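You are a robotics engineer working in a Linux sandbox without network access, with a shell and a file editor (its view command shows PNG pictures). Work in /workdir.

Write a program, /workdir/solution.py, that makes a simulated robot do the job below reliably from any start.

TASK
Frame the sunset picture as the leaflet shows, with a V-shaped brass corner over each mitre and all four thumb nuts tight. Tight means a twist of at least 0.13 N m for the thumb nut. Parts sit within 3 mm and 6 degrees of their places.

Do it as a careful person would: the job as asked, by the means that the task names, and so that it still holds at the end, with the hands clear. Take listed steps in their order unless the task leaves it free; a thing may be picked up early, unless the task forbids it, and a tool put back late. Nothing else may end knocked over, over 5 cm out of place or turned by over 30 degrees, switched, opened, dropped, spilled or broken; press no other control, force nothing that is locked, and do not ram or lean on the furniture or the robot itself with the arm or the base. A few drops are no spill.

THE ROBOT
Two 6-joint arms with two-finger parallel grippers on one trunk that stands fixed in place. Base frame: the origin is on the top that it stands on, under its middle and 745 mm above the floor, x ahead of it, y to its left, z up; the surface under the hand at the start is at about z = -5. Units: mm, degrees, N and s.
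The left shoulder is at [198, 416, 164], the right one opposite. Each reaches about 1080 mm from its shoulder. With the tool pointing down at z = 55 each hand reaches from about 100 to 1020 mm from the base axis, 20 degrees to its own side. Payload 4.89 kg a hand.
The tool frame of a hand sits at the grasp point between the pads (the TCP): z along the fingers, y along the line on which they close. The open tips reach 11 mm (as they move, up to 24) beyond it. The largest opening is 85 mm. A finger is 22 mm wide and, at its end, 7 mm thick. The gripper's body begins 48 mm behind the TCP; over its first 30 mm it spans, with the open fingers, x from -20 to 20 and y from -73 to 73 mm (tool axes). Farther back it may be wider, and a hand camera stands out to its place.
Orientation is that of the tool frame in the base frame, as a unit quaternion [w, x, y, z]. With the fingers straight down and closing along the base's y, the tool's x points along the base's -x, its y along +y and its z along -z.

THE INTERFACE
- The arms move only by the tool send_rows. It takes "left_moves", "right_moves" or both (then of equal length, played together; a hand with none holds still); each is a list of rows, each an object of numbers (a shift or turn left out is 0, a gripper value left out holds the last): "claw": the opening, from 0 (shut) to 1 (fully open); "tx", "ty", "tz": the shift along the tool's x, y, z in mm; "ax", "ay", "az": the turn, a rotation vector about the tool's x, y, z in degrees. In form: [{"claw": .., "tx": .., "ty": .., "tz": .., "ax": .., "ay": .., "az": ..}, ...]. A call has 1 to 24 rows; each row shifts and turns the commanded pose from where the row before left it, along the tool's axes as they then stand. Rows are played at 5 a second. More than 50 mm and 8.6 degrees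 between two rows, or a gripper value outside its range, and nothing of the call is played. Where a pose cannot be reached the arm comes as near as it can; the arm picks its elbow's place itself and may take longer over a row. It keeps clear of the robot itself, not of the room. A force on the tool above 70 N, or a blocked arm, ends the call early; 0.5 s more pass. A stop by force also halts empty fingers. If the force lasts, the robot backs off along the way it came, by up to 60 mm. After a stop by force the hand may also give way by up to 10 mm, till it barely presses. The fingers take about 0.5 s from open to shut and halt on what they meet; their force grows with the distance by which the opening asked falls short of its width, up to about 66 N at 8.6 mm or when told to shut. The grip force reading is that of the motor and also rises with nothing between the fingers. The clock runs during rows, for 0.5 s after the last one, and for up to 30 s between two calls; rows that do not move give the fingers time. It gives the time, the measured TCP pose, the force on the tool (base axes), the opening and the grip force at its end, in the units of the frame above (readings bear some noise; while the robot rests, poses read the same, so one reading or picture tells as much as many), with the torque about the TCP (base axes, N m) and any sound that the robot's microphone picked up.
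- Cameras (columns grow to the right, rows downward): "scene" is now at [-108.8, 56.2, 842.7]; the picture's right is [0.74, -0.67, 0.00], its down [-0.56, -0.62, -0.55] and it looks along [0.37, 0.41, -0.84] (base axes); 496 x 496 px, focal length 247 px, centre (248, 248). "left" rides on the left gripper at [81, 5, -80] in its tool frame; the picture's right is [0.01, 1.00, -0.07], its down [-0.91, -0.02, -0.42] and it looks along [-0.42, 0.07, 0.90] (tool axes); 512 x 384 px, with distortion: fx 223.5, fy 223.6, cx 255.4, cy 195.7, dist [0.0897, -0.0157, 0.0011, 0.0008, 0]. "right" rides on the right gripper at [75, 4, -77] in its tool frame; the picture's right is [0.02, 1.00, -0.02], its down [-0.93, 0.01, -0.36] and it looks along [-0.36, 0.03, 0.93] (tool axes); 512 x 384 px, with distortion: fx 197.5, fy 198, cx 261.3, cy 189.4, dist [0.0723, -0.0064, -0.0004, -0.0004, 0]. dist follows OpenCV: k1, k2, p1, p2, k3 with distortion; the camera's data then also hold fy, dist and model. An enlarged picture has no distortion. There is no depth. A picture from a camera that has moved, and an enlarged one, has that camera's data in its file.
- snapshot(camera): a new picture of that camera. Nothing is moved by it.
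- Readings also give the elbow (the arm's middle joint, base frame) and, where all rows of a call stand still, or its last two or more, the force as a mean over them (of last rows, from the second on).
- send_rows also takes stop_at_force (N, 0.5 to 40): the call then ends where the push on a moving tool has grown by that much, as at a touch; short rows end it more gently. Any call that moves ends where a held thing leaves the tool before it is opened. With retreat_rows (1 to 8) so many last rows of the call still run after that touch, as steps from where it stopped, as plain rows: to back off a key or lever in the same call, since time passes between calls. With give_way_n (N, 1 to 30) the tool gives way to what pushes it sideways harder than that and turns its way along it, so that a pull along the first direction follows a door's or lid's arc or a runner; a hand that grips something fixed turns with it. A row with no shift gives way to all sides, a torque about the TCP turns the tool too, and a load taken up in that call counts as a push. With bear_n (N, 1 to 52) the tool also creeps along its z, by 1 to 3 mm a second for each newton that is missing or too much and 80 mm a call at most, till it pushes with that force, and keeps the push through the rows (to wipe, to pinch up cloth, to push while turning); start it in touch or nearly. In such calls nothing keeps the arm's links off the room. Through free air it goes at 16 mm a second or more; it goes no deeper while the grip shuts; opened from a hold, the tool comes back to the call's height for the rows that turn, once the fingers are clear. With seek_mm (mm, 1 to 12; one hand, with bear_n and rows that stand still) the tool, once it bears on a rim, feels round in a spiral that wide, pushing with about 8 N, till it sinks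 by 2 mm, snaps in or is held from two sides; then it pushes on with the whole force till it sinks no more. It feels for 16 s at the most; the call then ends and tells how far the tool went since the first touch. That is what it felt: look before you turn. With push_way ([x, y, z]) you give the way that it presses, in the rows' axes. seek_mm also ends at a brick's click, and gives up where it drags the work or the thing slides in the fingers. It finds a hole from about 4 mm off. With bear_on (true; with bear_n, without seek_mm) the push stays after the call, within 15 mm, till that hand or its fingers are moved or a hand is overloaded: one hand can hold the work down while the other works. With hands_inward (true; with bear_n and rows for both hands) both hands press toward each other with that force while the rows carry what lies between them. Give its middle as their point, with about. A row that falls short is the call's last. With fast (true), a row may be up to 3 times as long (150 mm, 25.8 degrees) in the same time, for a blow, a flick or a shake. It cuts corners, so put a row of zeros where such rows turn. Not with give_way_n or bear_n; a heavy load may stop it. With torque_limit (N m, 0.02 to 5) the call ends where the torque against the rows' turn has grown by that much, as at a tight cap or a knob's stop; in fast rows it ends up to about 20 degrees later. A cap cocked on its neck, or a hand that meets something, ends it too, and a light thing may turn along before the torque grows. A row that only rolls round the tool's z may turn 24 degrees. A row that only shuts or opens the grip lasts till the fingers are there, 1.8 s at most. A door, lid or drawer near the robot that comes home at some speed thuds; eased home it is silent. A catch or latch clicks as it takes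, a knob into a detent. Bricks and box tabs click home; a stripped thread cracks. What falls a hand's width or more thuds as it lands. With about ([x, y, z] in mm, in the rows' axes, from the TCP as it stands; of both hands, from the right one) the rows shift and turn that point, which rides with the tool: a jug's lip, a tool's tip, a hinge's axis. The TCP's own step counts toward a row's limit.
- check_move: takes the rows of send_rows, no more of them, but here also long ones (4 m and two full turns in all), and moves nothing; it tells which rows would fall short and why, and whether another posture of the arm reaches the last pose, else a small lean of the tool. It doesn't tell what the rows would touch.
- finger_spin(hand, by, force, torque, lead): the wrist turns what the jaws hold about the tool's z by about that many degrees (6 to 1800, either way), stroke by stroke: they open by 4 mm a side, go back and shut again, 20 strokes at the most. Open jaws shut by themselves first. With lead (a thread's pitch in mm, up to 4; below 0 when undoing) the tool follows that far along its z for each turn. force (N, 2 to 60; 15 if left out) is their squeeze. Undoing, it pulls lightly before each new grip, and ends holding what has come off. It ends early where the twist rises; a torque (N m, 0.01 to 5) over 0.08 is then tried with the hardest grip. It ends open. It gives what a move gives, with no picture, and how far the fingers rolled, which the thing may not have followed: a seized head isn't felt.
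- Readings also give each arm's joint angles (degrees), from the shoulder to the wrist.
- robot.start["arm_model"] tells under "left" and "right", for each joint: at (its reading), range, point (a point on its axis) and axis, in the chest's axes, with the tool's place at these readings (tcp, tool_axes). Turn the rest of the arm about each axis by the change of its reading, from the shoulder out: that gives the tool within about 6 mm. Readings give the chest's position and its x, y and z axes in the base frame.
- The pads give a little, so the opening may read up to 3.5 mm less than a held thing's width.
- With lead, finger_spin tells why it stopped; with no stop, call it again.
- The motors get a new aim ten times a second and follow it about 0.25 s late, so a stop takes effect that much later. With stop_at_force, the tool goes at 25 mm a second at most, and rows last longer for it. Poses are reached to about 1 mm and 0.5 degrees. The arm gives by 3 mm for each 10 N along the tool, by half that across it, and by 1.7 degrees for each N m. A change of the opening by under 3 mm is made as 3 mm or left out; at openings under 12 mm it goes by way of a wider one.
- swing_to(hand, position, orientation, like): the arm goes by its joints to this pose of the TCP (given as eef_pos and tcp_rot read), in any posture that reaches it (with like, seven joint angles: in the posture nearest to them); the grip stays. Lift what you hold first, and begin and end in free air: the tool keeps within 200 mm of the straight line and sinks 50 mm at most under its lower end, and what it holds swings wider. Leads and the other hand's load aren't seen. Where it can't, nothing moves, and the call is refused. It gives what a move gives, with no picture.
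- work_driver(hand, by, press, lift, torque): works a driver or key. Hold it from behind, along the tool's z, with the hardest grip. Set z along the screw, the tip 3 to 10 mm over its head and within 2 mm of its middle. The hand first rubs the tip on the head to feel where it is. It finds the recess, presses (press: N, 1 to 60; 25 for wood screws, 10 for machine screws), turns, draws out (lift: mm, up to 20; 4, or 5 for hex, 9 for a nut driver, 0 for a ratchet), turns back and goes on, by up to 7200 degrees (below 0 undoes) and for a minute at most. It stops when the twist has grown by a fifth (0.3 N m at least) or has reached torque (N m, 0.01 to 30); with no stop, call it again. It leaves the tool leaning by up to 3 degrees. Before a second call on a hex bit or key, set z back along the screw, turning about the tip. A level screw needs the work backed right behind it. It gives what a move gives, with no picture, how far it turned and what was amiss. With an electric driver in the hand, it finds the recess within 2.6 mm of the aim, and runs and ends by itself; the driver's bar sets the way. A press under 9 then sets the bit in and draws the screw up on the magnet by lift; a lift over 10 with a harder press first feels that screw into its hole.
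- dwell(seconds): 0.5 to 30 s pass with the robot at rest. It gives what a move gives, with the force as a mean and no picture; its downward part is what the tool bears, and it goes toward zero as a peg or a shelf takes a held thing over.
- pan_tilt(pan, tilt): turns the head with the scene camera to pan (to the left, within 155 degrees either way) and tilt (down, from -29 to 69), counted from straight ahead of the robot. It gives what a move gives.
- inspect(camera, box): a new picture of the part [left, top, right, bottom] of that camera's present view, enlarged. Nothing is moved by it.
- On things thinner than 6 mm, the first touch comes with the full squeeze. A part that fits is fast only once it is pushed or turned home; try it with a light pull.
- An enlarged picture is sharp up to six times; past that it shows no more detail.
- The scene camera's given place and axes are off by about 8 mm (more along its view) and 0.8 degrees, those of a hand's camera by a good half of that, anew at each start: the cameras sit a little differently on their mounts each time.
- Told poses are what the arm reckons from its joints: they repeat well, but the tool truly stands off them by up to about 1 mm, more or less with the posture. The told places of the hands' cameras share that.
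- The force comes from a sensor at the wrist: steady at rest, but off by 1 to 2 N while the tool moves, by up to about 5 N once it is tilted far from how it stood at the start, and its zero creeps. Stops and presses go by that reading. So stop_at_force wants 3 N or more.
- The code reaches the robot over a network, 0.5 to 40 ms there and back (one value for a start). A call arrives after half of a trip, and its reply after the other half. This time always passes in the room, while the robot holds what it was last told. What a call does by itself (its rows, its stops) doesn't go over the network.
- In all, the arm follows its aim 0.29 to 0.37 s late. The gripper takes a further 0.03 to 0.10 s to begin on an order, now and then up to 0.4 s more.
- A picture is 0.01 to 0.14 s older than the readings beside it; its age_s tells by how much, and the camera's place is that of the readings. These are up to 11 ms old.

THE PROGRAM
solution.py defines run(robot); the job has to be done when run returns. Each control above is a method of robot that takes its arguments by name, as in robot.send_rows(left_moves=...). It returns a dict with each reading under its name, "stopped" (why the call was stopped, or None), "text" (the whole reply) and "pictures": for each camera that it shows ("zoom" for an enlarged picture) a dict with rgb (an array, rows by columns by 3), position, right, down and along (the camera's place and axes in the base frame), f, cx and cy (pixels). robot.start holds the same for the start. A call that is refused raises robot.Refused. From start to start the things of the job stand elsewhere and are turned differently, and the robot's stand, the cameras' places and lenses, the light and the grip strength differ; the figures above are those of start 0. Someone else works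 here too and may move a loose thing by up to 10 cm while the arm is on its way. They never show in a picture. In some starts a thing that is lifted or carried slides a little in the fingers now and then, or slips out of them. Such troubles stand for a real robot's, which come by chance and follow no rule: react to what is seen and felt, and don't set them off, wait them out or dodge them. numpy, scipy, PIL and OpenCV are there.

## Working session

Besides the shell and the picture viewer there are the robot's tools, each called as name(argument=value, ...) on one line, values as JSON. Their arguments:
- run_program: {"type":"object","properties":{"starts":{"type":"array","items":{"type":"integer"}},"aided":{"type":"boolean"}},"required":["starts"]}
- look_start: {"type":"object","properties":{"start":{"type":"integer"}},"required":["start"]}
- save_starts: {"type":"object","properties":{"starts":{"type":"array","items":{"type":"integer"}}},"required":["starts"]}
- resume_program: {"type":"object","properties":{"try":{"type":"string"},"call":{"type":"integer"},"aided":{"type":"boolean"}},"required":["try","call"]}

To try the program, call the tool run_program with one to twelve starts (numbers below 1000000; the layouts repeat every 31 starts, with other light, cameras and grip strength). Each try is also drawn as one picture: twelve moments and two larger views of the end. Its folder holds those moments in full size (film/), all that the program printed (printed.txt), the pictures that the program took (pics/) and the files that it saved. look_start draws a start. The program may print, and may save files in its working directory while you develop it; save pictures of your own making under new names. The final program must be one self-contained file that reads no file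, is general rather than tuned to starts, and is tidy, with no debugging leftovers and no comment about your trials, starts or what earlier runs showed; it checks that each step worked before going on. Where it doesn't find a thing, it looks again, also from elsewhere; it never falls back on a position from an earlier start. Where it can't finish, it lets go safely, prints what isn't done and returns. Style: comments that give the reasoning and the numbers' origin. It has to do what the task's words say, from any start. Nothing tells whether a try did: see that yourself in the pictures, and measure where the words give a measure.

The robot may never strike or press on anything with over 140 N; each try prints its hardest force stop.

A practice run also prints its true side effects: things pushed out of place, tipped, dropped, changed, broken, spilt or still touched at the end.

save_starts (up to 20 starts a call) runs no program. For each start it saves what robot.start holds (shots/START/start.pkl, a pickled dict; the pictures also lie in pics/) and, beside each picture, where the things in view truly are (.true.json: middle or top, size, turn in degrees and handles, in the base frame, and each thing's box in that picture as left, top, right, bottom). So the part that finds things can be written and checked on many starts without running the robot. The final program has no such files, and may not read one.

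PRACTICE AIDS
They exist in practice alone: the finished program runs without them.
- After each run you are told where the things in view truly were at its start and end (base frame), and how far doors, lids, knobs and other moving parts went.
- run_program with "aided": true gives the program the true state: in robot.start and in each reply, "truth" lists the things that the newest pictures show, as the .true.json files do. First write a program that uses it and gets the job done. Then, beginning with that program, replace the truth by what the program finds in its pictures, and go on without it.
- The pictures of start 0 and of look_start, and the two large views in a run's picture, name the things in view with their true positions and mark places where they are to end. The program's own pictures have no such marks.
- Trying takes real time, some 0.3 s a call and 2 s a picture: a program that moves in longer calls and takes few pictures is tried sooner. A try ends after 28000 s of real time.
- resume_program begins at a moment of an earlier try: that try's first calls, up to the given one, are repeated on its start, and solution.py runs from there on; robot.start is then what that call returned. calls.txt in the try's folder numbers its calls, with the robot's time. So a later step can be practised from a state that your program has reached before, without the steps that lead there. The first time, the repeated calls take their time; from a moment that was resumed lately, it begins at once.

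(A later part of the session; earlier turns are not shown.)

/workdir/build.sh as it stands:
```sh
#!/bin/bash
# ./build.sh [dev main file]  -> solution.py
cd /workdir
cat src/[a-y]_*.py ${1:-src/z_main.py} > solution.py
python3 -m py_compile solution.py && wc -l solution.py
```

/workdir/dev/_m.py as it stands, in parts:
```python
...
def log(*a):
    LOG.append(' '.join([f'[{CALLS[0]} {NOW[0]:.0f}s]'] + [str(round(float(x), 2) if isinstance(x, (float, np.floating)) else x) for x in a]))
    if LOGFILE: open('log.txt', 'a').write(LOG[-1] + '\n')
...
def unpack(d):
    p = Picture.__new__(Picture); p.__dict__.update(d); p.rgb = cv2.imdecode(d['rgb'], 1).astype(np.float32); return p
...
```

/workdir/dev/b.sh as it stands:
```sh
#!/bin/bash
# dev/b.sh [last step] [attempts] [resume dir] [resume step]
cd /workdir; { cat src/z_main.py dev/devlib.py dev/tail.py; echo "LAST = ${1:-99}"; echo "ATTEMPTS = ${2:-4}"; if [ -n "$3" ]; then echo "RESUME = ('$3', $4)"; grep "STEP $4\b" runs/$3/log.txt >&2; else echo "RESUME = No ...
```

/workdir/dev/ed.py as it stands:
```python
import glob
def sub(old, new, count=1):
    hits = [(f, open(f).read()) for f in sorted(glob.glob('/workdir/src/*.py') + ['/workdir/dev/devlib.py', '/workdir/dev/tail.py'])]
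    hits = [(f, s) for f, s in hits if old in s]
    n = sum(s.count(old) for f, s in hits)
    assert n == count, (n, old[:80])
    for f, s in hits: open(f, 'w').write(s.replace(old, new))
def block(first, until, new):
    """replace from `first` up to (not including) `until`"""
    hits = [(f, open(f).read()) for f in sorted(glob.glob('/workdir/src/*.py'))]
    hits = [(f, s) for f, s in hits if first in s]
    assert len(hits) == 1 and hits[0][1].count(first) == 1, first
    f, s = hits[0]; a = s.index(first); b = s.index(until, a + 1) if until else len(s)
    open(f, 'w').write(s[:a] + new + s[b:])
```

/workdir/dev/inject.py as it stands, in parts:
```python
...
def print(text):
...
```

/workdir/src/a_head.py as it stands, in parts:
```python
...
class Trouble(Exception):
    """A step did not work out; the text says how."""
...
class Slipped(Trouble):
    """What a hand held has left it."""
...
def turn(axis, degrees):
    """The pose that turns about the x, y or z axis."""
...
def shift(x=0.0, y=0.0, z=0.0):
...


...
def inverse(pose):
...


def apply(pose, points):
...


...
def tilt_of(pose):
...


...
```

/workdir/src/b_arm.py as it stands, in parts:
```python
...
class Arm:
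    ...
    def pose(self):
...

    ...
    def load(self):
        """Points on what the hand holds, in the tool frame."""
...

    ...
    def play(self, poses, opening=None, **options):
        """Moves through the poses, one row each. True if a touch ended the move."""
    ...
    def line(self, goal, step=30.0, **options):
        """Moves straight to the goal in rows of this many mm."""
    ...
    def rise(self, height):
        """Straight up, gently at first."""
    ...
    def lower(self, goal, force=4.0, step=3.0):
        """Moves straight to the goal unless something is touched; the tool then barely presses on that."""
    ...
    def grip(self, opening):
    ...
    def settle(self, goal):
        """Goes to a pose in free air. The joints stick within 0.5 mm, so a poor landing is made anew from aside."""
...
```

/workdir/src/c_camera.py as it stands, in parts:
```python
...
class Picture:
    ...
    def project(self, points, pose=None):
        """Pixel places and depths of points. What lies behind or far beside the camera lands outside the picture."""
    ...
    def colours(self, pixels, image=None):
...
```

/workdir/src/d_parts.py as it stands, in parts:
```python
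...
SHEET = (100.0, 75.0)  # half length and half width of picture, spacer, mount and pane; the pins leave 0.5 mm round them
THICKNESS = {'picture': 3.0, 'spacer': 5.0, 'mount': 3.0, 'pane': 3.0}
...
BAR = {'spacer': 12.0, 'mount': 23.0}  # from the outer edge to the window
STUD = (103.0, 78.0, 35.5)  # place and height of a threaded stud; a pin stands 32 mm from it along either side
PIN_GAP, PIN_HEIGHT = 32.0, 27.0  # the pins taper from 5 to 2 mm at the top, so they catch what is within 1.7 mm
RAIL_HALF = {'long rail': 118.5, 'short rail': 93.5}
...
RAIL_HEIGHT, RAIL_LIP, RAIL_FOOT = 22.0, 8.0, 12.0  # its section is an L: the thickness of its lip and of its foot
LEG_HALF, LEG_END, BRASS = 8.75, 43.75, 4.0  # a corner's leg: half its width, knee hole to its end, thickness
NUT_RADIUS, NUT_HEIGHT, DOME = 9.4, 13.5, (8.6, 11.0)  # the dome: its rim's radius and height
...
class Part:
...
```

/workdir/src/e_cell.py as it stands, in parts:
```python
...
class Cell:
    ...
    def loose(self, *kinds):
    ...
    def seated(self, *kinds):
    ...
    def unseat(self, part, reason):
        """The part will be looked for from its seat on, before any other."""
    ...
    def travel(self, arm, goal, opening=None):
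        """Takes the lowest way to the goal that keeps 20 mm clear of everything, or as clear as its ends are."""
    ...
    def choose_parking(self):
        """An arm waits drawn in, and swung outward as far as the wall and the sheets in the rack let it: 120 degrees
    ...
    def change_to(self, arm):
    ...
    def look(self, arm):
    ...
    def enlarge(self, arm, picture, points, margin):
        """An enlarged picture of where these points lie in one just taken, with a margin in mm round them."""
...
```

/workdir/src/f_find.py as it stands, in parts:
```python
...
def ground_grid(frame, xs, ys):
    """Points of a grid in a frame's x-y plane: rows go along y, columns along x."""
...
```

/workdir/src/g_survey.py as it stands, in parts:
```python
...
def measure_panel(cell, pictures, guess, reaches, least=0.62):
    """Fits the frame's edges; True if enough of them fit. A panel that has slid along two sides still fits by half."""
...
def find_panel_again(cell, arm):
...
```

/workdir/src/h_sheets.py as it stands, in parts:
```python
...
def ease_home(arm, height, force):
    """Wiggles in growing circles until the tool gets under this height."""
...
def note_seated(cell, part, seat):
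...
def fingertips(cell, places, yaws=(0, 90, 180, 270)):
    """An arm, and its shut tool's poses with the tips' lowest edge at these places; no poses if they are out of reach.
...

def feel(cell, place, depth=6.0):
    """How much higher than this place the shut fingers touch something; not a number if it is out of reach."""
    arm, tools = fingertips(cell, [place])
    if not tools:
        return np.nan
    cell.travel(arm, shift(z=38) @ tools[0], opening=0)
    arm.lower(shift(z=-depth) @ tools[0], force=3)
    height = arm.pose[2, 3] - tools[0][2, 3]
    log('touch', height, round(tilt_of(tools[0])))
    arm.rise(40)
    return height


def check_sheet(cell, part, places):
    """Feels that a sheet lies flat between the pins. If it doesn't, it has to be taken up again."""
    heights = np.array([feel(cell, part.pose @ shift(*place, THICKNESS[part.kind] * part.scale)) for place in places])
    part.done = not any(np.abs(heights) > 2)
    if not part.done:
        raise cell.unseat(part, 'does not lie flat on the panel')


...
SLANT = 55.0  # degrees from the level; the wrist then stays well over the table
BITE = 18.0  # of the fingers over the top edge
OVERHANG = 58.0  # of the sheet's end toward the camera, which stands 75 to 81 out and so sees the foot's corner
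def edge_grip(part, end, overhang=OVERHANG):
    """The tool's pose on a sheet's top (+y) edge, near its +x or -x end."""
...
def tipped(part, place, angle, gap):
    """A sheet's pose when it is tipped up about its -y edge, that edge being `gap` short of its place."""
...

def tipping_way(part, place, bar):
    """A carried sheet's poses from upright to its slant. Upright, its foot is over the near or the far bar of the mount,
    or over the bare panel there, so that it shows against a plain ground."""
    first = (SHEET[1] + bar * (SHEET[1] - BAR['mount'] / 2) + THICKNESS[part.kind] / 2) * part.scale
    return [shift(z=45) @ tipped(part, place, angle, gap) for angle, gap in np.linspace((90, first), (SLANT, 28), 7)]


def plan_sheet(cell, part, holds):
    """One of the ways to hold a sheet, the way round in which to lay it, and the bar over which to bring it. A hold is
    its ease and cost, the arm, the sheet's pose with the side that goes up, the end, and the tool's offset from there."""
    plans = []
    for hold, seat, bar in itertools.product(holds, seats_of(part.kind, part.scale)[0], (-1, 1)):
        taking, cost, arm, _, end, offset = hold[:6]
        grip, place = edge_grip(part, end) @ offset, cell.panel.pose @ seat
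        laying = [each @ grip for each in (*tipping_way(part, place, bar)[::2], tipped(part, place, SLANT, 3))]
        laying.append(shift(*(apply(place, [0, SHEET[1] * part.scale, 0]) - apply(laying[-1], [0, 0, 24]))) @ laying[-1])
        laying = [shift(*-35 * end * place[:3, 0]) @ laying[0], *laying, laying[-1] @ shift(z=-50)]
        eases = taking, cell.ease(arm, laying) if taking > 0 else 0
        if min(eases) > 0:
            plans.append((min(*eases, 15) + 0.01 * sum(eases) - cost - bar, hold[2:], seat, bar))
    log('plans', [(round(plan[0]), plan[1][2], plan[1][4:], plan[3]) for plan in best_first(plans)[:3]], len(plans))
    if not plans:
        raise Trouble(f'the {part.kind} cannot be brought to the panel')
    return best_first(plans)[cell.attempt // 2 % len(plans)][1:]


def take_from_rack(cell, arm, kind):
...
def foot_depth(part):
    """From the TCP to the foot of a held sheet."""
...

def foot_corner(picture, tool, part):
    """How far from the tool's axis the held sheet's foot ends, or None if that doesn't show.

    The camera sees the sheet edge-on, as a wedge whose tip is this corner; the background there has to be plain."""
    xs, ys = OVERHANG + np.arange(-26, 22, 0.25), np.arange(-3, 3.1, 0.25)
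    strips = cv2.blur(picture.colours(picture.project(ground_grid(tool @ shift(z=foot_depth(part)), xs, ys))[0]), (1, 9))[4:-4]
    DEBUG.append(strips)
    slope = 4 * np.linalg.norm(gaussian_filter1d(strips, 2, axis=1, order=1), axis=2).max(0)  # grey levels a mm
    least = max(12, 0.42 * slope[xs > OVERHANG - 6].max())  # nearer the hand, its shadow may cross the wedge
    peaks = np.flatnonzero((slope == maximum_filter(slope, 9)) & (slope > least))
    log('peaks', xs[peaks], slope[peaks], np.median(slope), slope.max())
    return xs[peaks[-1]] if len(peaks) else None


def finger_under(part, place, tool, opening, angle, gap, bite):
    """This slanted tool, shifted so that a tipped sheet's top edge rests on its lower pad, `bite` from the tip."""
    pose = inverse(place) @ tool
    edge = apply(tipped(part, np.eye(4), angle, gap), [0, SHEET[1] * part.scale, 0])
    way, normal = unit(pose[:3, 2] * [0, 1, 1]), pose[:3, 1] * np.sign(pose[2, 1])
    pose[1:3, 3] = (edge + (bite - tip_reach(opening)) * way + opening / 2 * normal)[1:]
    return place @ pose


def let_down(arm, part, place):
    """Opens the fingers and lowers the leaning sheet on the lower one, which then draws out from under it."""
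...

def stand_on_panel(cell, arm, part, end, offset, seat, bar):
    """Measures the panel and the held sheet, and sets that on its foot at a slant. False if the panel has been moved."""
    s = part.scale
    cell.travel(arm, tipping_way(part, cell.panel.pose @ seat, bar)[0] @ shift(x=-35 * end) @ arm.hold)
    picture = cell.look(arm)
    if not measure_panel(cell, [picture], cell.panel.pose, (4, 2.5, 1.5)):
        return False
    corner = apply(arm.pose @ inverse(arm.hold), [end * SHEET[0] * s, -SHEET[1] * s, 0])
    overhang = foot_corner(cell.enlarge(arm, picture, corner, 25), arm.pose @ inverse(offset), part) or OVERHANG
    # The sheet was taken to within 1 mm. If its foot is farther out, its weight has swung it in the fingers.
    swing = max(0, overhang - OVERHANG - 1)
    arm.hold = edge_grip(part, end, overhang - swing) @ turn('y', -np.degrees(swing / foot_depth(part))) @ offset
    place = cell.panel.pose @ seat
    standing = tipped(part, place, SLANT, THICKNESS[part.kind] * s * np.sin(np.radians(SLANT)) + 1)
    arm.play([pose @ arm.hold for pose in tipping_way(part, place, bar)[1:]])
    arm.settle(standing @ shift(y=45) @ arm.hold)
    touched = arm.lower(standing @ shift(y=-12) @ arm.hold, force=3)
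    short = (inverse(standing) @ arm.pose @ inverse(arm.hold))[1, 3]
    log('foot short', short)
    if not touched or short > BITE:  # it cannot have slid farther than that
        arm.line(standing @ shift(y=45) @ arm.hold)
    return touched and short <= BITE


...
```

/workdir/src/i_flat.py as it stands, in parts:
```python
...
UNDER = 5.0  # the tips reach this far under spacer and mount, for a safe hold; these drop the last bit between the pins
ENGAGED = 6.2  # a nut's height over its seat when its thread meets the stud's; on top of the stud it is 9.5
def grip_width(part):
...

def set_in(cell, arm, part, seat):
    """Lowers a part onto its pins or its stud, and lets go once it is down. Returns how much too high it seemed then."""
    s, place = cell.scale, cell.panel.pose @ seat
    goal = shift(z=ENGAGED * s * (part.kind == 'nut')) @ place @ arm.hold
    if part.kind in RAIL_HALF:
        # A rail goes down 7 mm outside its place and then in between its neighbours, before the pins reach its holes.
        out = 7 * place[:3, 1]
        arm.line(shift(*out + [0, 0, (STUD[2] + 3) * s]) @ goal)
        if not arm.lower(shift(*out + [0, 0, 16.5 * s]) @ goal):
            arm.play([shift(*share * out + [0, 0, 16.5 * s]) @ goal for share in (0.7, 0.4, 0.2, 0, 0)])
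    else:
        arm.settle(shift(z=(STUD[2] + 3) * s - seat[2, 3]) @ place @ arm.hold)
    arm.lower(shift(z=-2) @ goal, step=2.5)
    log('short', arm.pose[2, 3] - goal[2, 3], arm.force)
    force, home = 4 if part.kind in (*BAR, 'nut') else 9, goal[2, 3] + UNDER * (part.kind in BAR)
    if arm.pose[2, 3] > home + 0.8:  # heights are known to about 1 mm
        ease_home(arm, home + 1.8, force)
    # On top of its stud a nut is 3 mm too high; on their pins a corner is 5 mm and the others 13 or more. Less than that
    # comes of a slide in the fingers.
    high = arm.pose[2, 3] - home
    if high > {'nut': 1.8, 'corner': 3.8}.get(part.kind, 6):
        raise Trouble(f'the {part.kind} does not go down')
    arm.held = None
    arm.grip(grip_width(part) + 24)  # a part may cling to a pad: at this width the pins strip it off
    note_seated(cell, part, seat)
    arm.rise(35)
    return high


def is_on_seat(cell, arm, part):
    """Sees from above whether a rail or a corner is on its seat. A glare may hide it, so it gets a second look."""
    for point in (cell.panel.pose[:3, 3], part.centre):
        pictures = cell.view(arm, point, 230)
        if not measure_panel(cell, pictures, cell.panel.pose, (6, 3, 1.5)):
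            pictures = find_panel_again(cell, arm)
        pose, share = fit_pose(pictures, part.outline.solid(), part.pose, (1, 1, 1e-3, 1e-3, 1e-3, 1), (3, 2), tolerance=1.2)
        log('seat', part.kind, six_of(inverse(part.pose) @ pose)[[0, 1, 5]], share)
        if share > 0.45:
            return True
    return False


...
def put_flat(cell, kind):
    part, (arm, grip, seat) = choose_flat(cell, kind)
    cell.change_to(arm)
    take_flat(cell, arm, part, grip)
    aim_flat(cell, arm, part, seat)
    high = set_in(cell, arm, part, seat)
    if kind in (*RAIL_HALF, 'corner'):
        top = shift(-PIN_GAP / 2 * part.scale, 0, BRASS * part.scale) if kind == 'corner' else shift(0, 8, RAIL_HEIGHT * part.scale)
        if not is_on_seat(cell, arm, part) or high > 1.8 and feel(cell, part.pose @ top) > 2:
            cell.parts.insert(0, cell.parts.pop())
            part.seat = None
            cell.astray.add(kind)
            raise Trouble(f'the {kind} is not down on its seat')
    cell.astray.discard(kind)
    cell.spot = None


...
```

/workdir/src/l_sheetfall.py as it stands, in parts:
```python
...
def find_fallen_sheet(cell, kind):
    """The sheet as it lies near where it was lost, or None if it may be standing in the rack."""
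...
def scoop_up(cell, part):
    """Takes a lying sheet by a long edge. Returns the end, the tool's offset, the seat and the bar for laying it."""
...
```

View /workdir/dev/m.png

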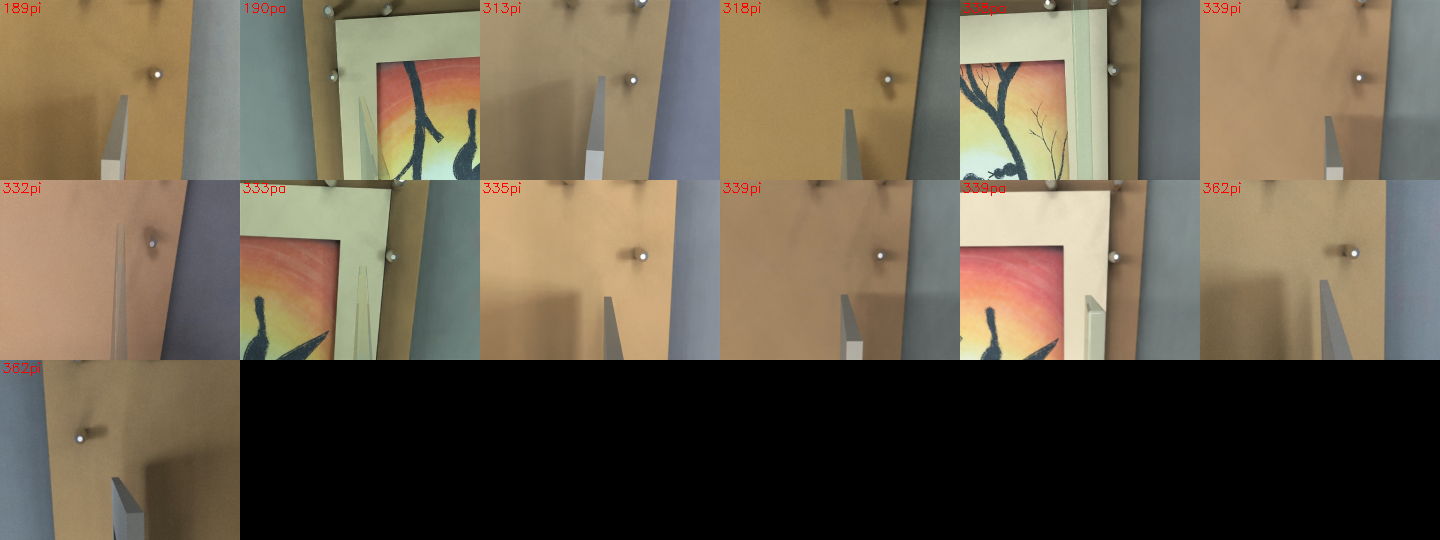

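```bash
cd /workdir && python3 - <<'E'
exec(open('dev/ed.py').read())
block('def foot_corner(', 'def finger_under(', '''def foot_corner(picture, tool, part):
    """How far from the tool's axis the held sheet's foot ends, or None if that doesn't show.

    The camera sees the sheet edge-on, as a wedge whose tip is this corner; the background there has to be plain."""
    xs, ys = OVERHANG + np.arange(-12, 24, 0.25), np.arange(-4, 4.1, 0.25)
    strips = cv2.blur(picture.colours(picture.project(ground_grid(tool @ shift(z=foot_depth(part)), xs, ys))[0]), (1, 9))[4:-4]
    slope = 4 * np.linalg.norm(gaussian_filter1d(strips, 2, axis=1, order=1), axis=2).max(0)  # grey levels a mm
    least = max(7, 0.6 * slope.max())  # the grain reaches 5; nearer the hand, its shadow may cross the wedge
    peaks = np.flatnonzero((slope == maximum_filter(slope, 9)) & (slope > least))
    log('peaks', xs[peaks], slope[peaks], np.median(slope), slope.max())
    return xs[peaks[-1]] if len(peaks) else None


''')
block('def stand_on_panel(', None, '''def stand_on_panel(cell, arm, end, offset, seat, bar, squared):
    """Measures the panel and the held sheet, and lowers that onto its foot at a slant. Returns the pose meant for it."""
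    part, s = arm.held, cell.scale
    for _ in range(3):
        cell.travel(arm, tipping_way(part, cell.panel.pose @ seat, bar)[0] @ shift(x=-35 * end) @ arm.hold)
        picture = cell.look(arm)
        if measure_panel(cell, [picture], cell.panel.pose, (4, 2.5, 1.5)):
            break
        find_panel_again(cell, arm)
    else:
        raise Trouble('the back panel cannot be measured')
    corner = apply(arm.pose @ inverse(arm.hold), [end * SHEET[0] * s, -SHEET[1] * s, 0])
    overhang = foot_corner(cell.enlarge(arm, picture, corner, 25), arm.pose @ inverse(offset), part) or OVERHANG
    # The sheet was taken to within a few mm. If its foot is farther off, it has swung in the fingers, most likely outward.
    swing = 0 if squared else overhang - np.clip(overhang, OVERHANG - 4, OVERHANG + 1)
    arm.hold = edge_grip(part, end, overhang - swing) @ turn('y', -np.degrees(swing / foot_depth(part))) @ offset
    place = cell.panel.pose @ seat
    standing = tipped(part, place, SLANT, THICKNESS[part.kind] * s * np.sin(np.radians(SLANT)) + 1)
    arm.play([pose @ arm.hold for pose in tipping_way(part, place, bar)[1:]])
    arm.settle(standing @ shift(y=45) @ arm.hold)
    arm.lower(standing @ shift(y=-12) @ arm.hold, force=3)
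    return standing


def set_sheet_in(cell, arm, end, offset, seat, bar):
    """Lays the held sheet between the pins. If its foot touches early or late, it has slid or swung unseen: it then gets
    to settle on its foot, and is taken and measured anew."""
    part, squared = arm.held, False
    for _ in range(4):
        standing = stand_on_panel(cell, arm, end, offset, seat, bar, squared)
        early = (inverse(standing) @ arm.pose @ inverse(arm.hold))[1, 3]
        log('foot short', early)
        if abs(early) < 3.5 + 2 * squared:
            let_down(arm, part, cell.panel.pose @ seat)
            return note_seated(cell, part, seat)
        if early < BITE:  # it cannot have slid farther than that, so it would be standing on a pin
            arm.grip(13)
            arm.hold, squared = edge_grip(part, end) @ offset, True
            arm.lower(standing @ arm.hold, force=8)
            arm.grip(0)
            if arm.opening < 1.2:
                raise Slipped(f'the {part.kind} slipped from the fingers')
        arm.line(standing @ shift(y=45) @ arm.hold, 10)
    raise Trouble(f'the foot of the {part.kind} does not get to its place')


def lay_sheet(cell, kind):
    if not cell.seated(kind):
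        cell.change_to(cell.left)  # the rack stands at the kit's left end
        in_rack = kind not in cell.astray and cell.attempt < 2 and all(part.stands for part in cell.loose(kind))
        fallen = None if in_rack else find_fallen_sheet(cell, kind)
        plan = scoop_up(cell, fallen) if fallen else take_from_rack(cell, cell.left, kind)
        set_sheet_in(cell, cell.working, *plan)
    cell.choose_parking()
    check_sheet(cell, cell.seated(kind)[0], [(0, 30), (0, -30)])
''')
block('def tipping_way(', 'def plan_sheet(', '''def tipping_way(part, place, bar):
    """A carried sheet's poses from upright to its slant. Upright, its foot is over the near or the far bar of the mount,
    or over the bare panel beside that, so that it shows against a plain ground."""
    inside = BAR['mount'] / (2 if part.kind == 'pane' else 1)
    first = (SHEET[1] + bar * (SHEET[1] - inside) + THICKNESS[part.kind] / 2) * part.scale
    return [shift(z=45) @ tipped(part, place, angle, gap) for angle, gap in np.linspace((90, first), (SLANT, 28), 7)]


''')
block('def set_in(', 'def is_on_seat(', '''def press_in(cell, arm, part, seat):
    """Lowers a part onto its pins or its stud. Returns how much too high it then seems."""
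    s, place = cell.scale, cell.panel.pose @ seat
    goal = shift(z=ENGAGED * s * (part.kind == 'nut')) @ place @ arm.hold
    if part.kind in RAIL_HALF:
        # A rail goes down 7 mm outside its place and then in between its neighbours, before the pins reach its holes.
        out = 7 * place[:3, 1]
        arm.line(shift(*out + [0, 0, (STUD[2] + 3) * s]) @ goal)
        if not arm.lower(shift(*out + [0, 0, 16.5 * s]) @ goal):
            arm.play([shift(*share * out + [0, 0, 16.5 * s]) @ goal for share in (0.7, 0.4, 0.2, 0, 0)])
    else:
        arm.settle(shift(z=(STUD[2] + 3) * s - seat[2, 3]) @ place @ arm.hold)
    arm.lower(shift(z=-2) @ goal, step=2.5)
    log('short', arm.pose[2, 3] - goal[2, 3], arm.force)
    force, home = 4 if part.kind in (*BAR, 'nut') else 9, goal[2, 3] + UNDER * (part.kind in BAR)
    if arm.pose[2, 3] > home + 0.8:  # heights are known to about 1 mm
        ease_home(arm, home + 1.8, force)
    # On top of its stud a nut is 3 mm too high; on their pins a corner is 5 mm and the others 13 or more. Less than that
    # comes of a slide in the fingers.
    if arm.pose[2, 3] > home + {'nut': 1.8, 'corner': 3.8}.get(part.kind, 6):
        raise Trouble(f'the {part.kind} does not go down')
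    return arm.pose[2, 3] - home


def set_in(cell, arm, part, seat):
    """Leaves a part on its seat. True if it was felt to go all the way down."""
    down = False
    with contextlib.suppress(Slipped):  # from here, it may well have dropped into place
        down = press_in(cell, arm, part, seat) < 1.8
        arm.grip(grip_width(part) + 24)  # a part may cling to a pad: at this width the pins strip it off
    arm.held = None
    note_seated(cell, part, seat)
    arm.rise(35)
    return down


''')
block('    high = set_in(cell, arm, part, seat)', '    cell.astray.discard(kind)', '''    down = set_in(cell, arm, part, seat)
    if kind in (*RAIL_HALF, 'corner') and not is_on_seat(cell, arm, part):
        raise cell.unseat(part, 'is not on its seat')
    if not down and kind not in BAR:
        # Where to feel its top. Over an empty seat the fingers get at least 4 mm lower.
        top = {'corner': (-PIN_GAP / 2, 0, BRASS), 'nut': (0, 0, ENGAGED + NUT_HEIGHT)}.get(kind, (0, 8, RAIL_HEIGHT))
        if abs(feel(cell, part.pose @ shift(*np.array(top) * part.scale))) > 2:
            raise cell.unseat(part, 'is not down on its seat')
''')
block('def feel(', 'def check_sheet(', '''def feel(cell, place):
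    """How much higher than this place the shut fingers touch something; not a number if it is out of reach."""
    arm, tools = fingertips(cell, [place])
    if not tools:
        return np.nan
    cell.travel(arm, shift(z=38) @ tools[0], opening=0)
    arm.lower(shift(z=-6) @ tools[0], force=3)
    height = arm.pose[2, 3] - tools[0][2, 3]
    log('touch', height, round(tilt_of(tools[0])))
    arm.rise(40)
    return height


''')
E
cat > dev/t65.py <<'E'
exec(open('dev/off.py').read())
import re
S=pickle.load(open('dev/held.pkl','rb'))
for s in S:
    if s['scoop']: continue
    xs,ys=[np.array(a.split(),float) for a in re.findall(r'\[(.*?)\]',s['log'])]
    tool=s['tool']; lean=np.degrees(np.arcsin(tool[2,0])); tool=tool@turn('y',-lean)
    if tilt_of(tool)>2: tool=tool@turn('y',2*lean)
    x=foot_corner(unpack(s['zoom']),tool,Part(s['kind'],np.eye(4),s['scale']))
    if x is None or not len(xs) or abs(x-xs[-1])>0.9: print(s['run'][-3:],s['kind'],xs,LOG[-1],s['short'],s['touch'])
E
python3 dev/t65.py; grep -h "touch" runs/04[0-6]*/log.txt -B3 | grep -A3 "seat corner" | grep touch | head
```

```text
130 pane [59.] [0 0s] peaks [60.] [41.35] 3.18 41.35 1.12 0.23
190 pane [58.5] [0 0s] peaks [58.75 65.5 ] [10.89  8.02] 3.05 10.89 -0.21 -0.71
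313 picture [34.75] [0 0s] peaks [65.75] [28.4] 2.81 28.4 10.65 11.13
338 pane [] [0 0s] peaks [] [] 1.77 4.54 3.08 3.94
332 picture [] [0 0s] peaks [72.75] [7.46] 2.84 7.46 19.39 None
333 picture [58.] [0 0s] peaks [59.] [79.02] 2.9 79.02 7.62 -0.27
362 picture [56.  64.5] [0 0s] peaks [56.] [44.82] 3.88 44.82 2.9 14.55
364 picture [58.25] [0 0s] peaks [57.25] [82.31] 2.5 82.31 -0.69 -0.21
[713 1174s] touch -0.38 0
[387 634s] touch 0.41 0
```

```bash
cd /workdir && python3 - <<'E'
exec(open('dev/ed.py').read())
sub("least = max(7, 0.6 * slope.max())", "least = max(7, 0.75 * slope.max())")
E
dev/b.sh 99 9 046_start362 19; cat dev/inject.py; cat dev/bi.sh
```

```text
2797 solution.py
# practice only: lets parts fall on purpose, to try the recovery
FUSE = [None]; RNG = [None]
_send, _take_up, _carry_out = Arm.send, take_up, carry_out
ARMED = [False]
def send(self, rows, **options):
    if self.held and FUSE[0] is not None and not options:
        k = int(max(0, FUSE[0]) / 0.2)
        if k < len(rows):
            FUSE[0] = None; was = self.opening
            rows = [dict(r) for r in rows[:k + 3]] + [{}] * max(0, k + 3 - len(rows)); rows[k]['claw'] = max(was + 5, 12.5) / 85
            _send(self, [r or {'tx': 0} for r in rows]); self.reset_aim(); log('DROPPED', self.held.kind, P(self.pose))
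            raise Trouble('dropped')
        FUSE[0] -= 0.2 * len(rows) + 0.5
    elif options: FUSE[0] = None
    return _send(self, rows, **options)
Arm.send = send
def take_up(cell, arm, part, width, pose):
    if ARMED[0]: FUSE[0] = RNG[0].uniform(0.6, 7.5 if part.kind in UPRIGHT else 5.0); ARMED[0] = False
    _take_up(cell, arm, part, width, pose)
def carry_out(cell, name, *a):
    if RNG[0] is None: RNG[0] = np.random.default_rng(int(abs(sum(START[0]['pictures']['scene']['position'])) * 10) + SEED)
    ARMED[0] = RNG[0].random() < max([p for k, p in CHANCE.items() if k in name and 'find' not in name] or [0]); FUSE[0] = None
    ok = _carry_out(cell, name, *a)
    if not ok: print(f'FAILED {name}')
    return ok or any(k in name for k in GO_ON)
_tighten = tighten
def tighten(cell, nut):
    if CHANCE.get("tighten"): return _tighten(cell, nut)
    nut.done = True
def print(text):
    log(text)
    if 'FAILED' in text or 'NOT' in text: builtins.print(f'[{CALLS[0]}]', text[:150], flush=True)
#!/bin/bash
# dev/bi.sh "CHANCE dict" [last step] [seed]
cd /workdir; { cat src/z_main.py dev/devlib.py dev/tail.py dev/inject.py; echo "CHANCE = $1; LAST = ${2:-99}; SEED = ${3:-0}; GO_ON = (); ATTEMPTS = 7; RESUME = None"; } > dev/_m.py; ./build.sh dev/_m.py[873 1426s] STEP 19 a thumb nut
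```

resume_program(try="046_start362", call=873, aided=true)

```text
start 362: the program ran to its end; ended at 1595 s after 93 calls; force stops 0; side effects: none; picture: runs/048_start362/film.png
truly, at the start (base frame, mm): frame back panel middle [347.0, 299.0, 22.0], turned -86.0 degrees; sunset picture middle [326.0, 764.0, 80.0], turned 1.0 degrees; black spacer middle [307.0, 554.0, 10.0], turned -87.0 degrees; cream window mount middle [489.0, 581.0, 9.0], turned -82.0 degrees; clear pane middle [327.0, 719.0, 80.0], turned 1.0 degrees; long frame rail middle [249.0, 1.0, 9.0], turned 8.0 degrees; short frame rail middle [341.0, 127.0, 9.0], turned -174.0 degrees; long frame rail middle [157.0, -168.0, 9.0], turned 67.0 degrees; short frame rail middle [353.0, 67.0, 9.0], turned -6.0 degrees; brass corner middle [346.0, -88.0, 11.0], turned 78.0 degrees; brass corner middle [438.0, -89.0, 11.0], turned -89.0 degrees; brass corner middle [515.0, -87.0, 11.0], turned -108.0 degrees; brass corner middle [603.0, -79.0, 11.0], turned -81.0 degrees; thumb nut middle [484.0, 261.0, 4.0], turned -168.0 degrees; thumb nut middle [497.0, 371.0, 4.0], turned -100.0 degrees; corner rest middle [481.0, -86.0, 3.0], turned -88.0 degrees
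truly, at the end (base frame, mm): frame back panel middle [354.0, 325.0, 22.0], turned -103.0 degrees; sunset picture middle [354.0, 325.0, 13.0], turned -103.0 degrees; cream window mount middle [354.0, 325.0, 21.0], turned 77.0 degrees; clear pane middle [354.0, 325.0, 24.0], turned -103.0 degrees; long frame rail middle [273.0, 344.0, 22.0], turned -103.0 degrees; short frame rail middle [378.0, 431.0, 22.0], turned 167.0 degrees; long frame rail middle [435.0, 306.0, 22.0], turned 77.0 degrees; short frame rail middle [329.0, 220.0, 22.0], turned -13.0 degrees; brass corner middle [394.0, 226.0, 35.0], turned 77.0 degrees; brass corner middle [313.0, 424.0, 35.0], turned -103.0 degrees; brass corner middle [274.0, 255.0, 35.0], turned -13.0 degrees; brass corner middle [434.0, 396.0, 35.0], turned 167.0 degrees; thumb nut middle [455.0, 410.0, 44.0], turned 42.0 degrees; thumb nut middle [300.0, 446.0, 44.0], turned -93.0 degrees; thumb nut middle [408.0, 205.0, 44.0], turned 130.0 degrees; thumb nut middle [253.0, 241.0, 44.0], turned 63.0 degrees
end step 19 sim 1595 real 307 cpu 7
```

```bash
cd /workdir && dev/b.sh 99 9 && sed -i 's/abs(early) < 3.5 + 2 \* squared/abs(early) < 5.5 * squared/' solution.py
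```

```text
2797 solution.py
```

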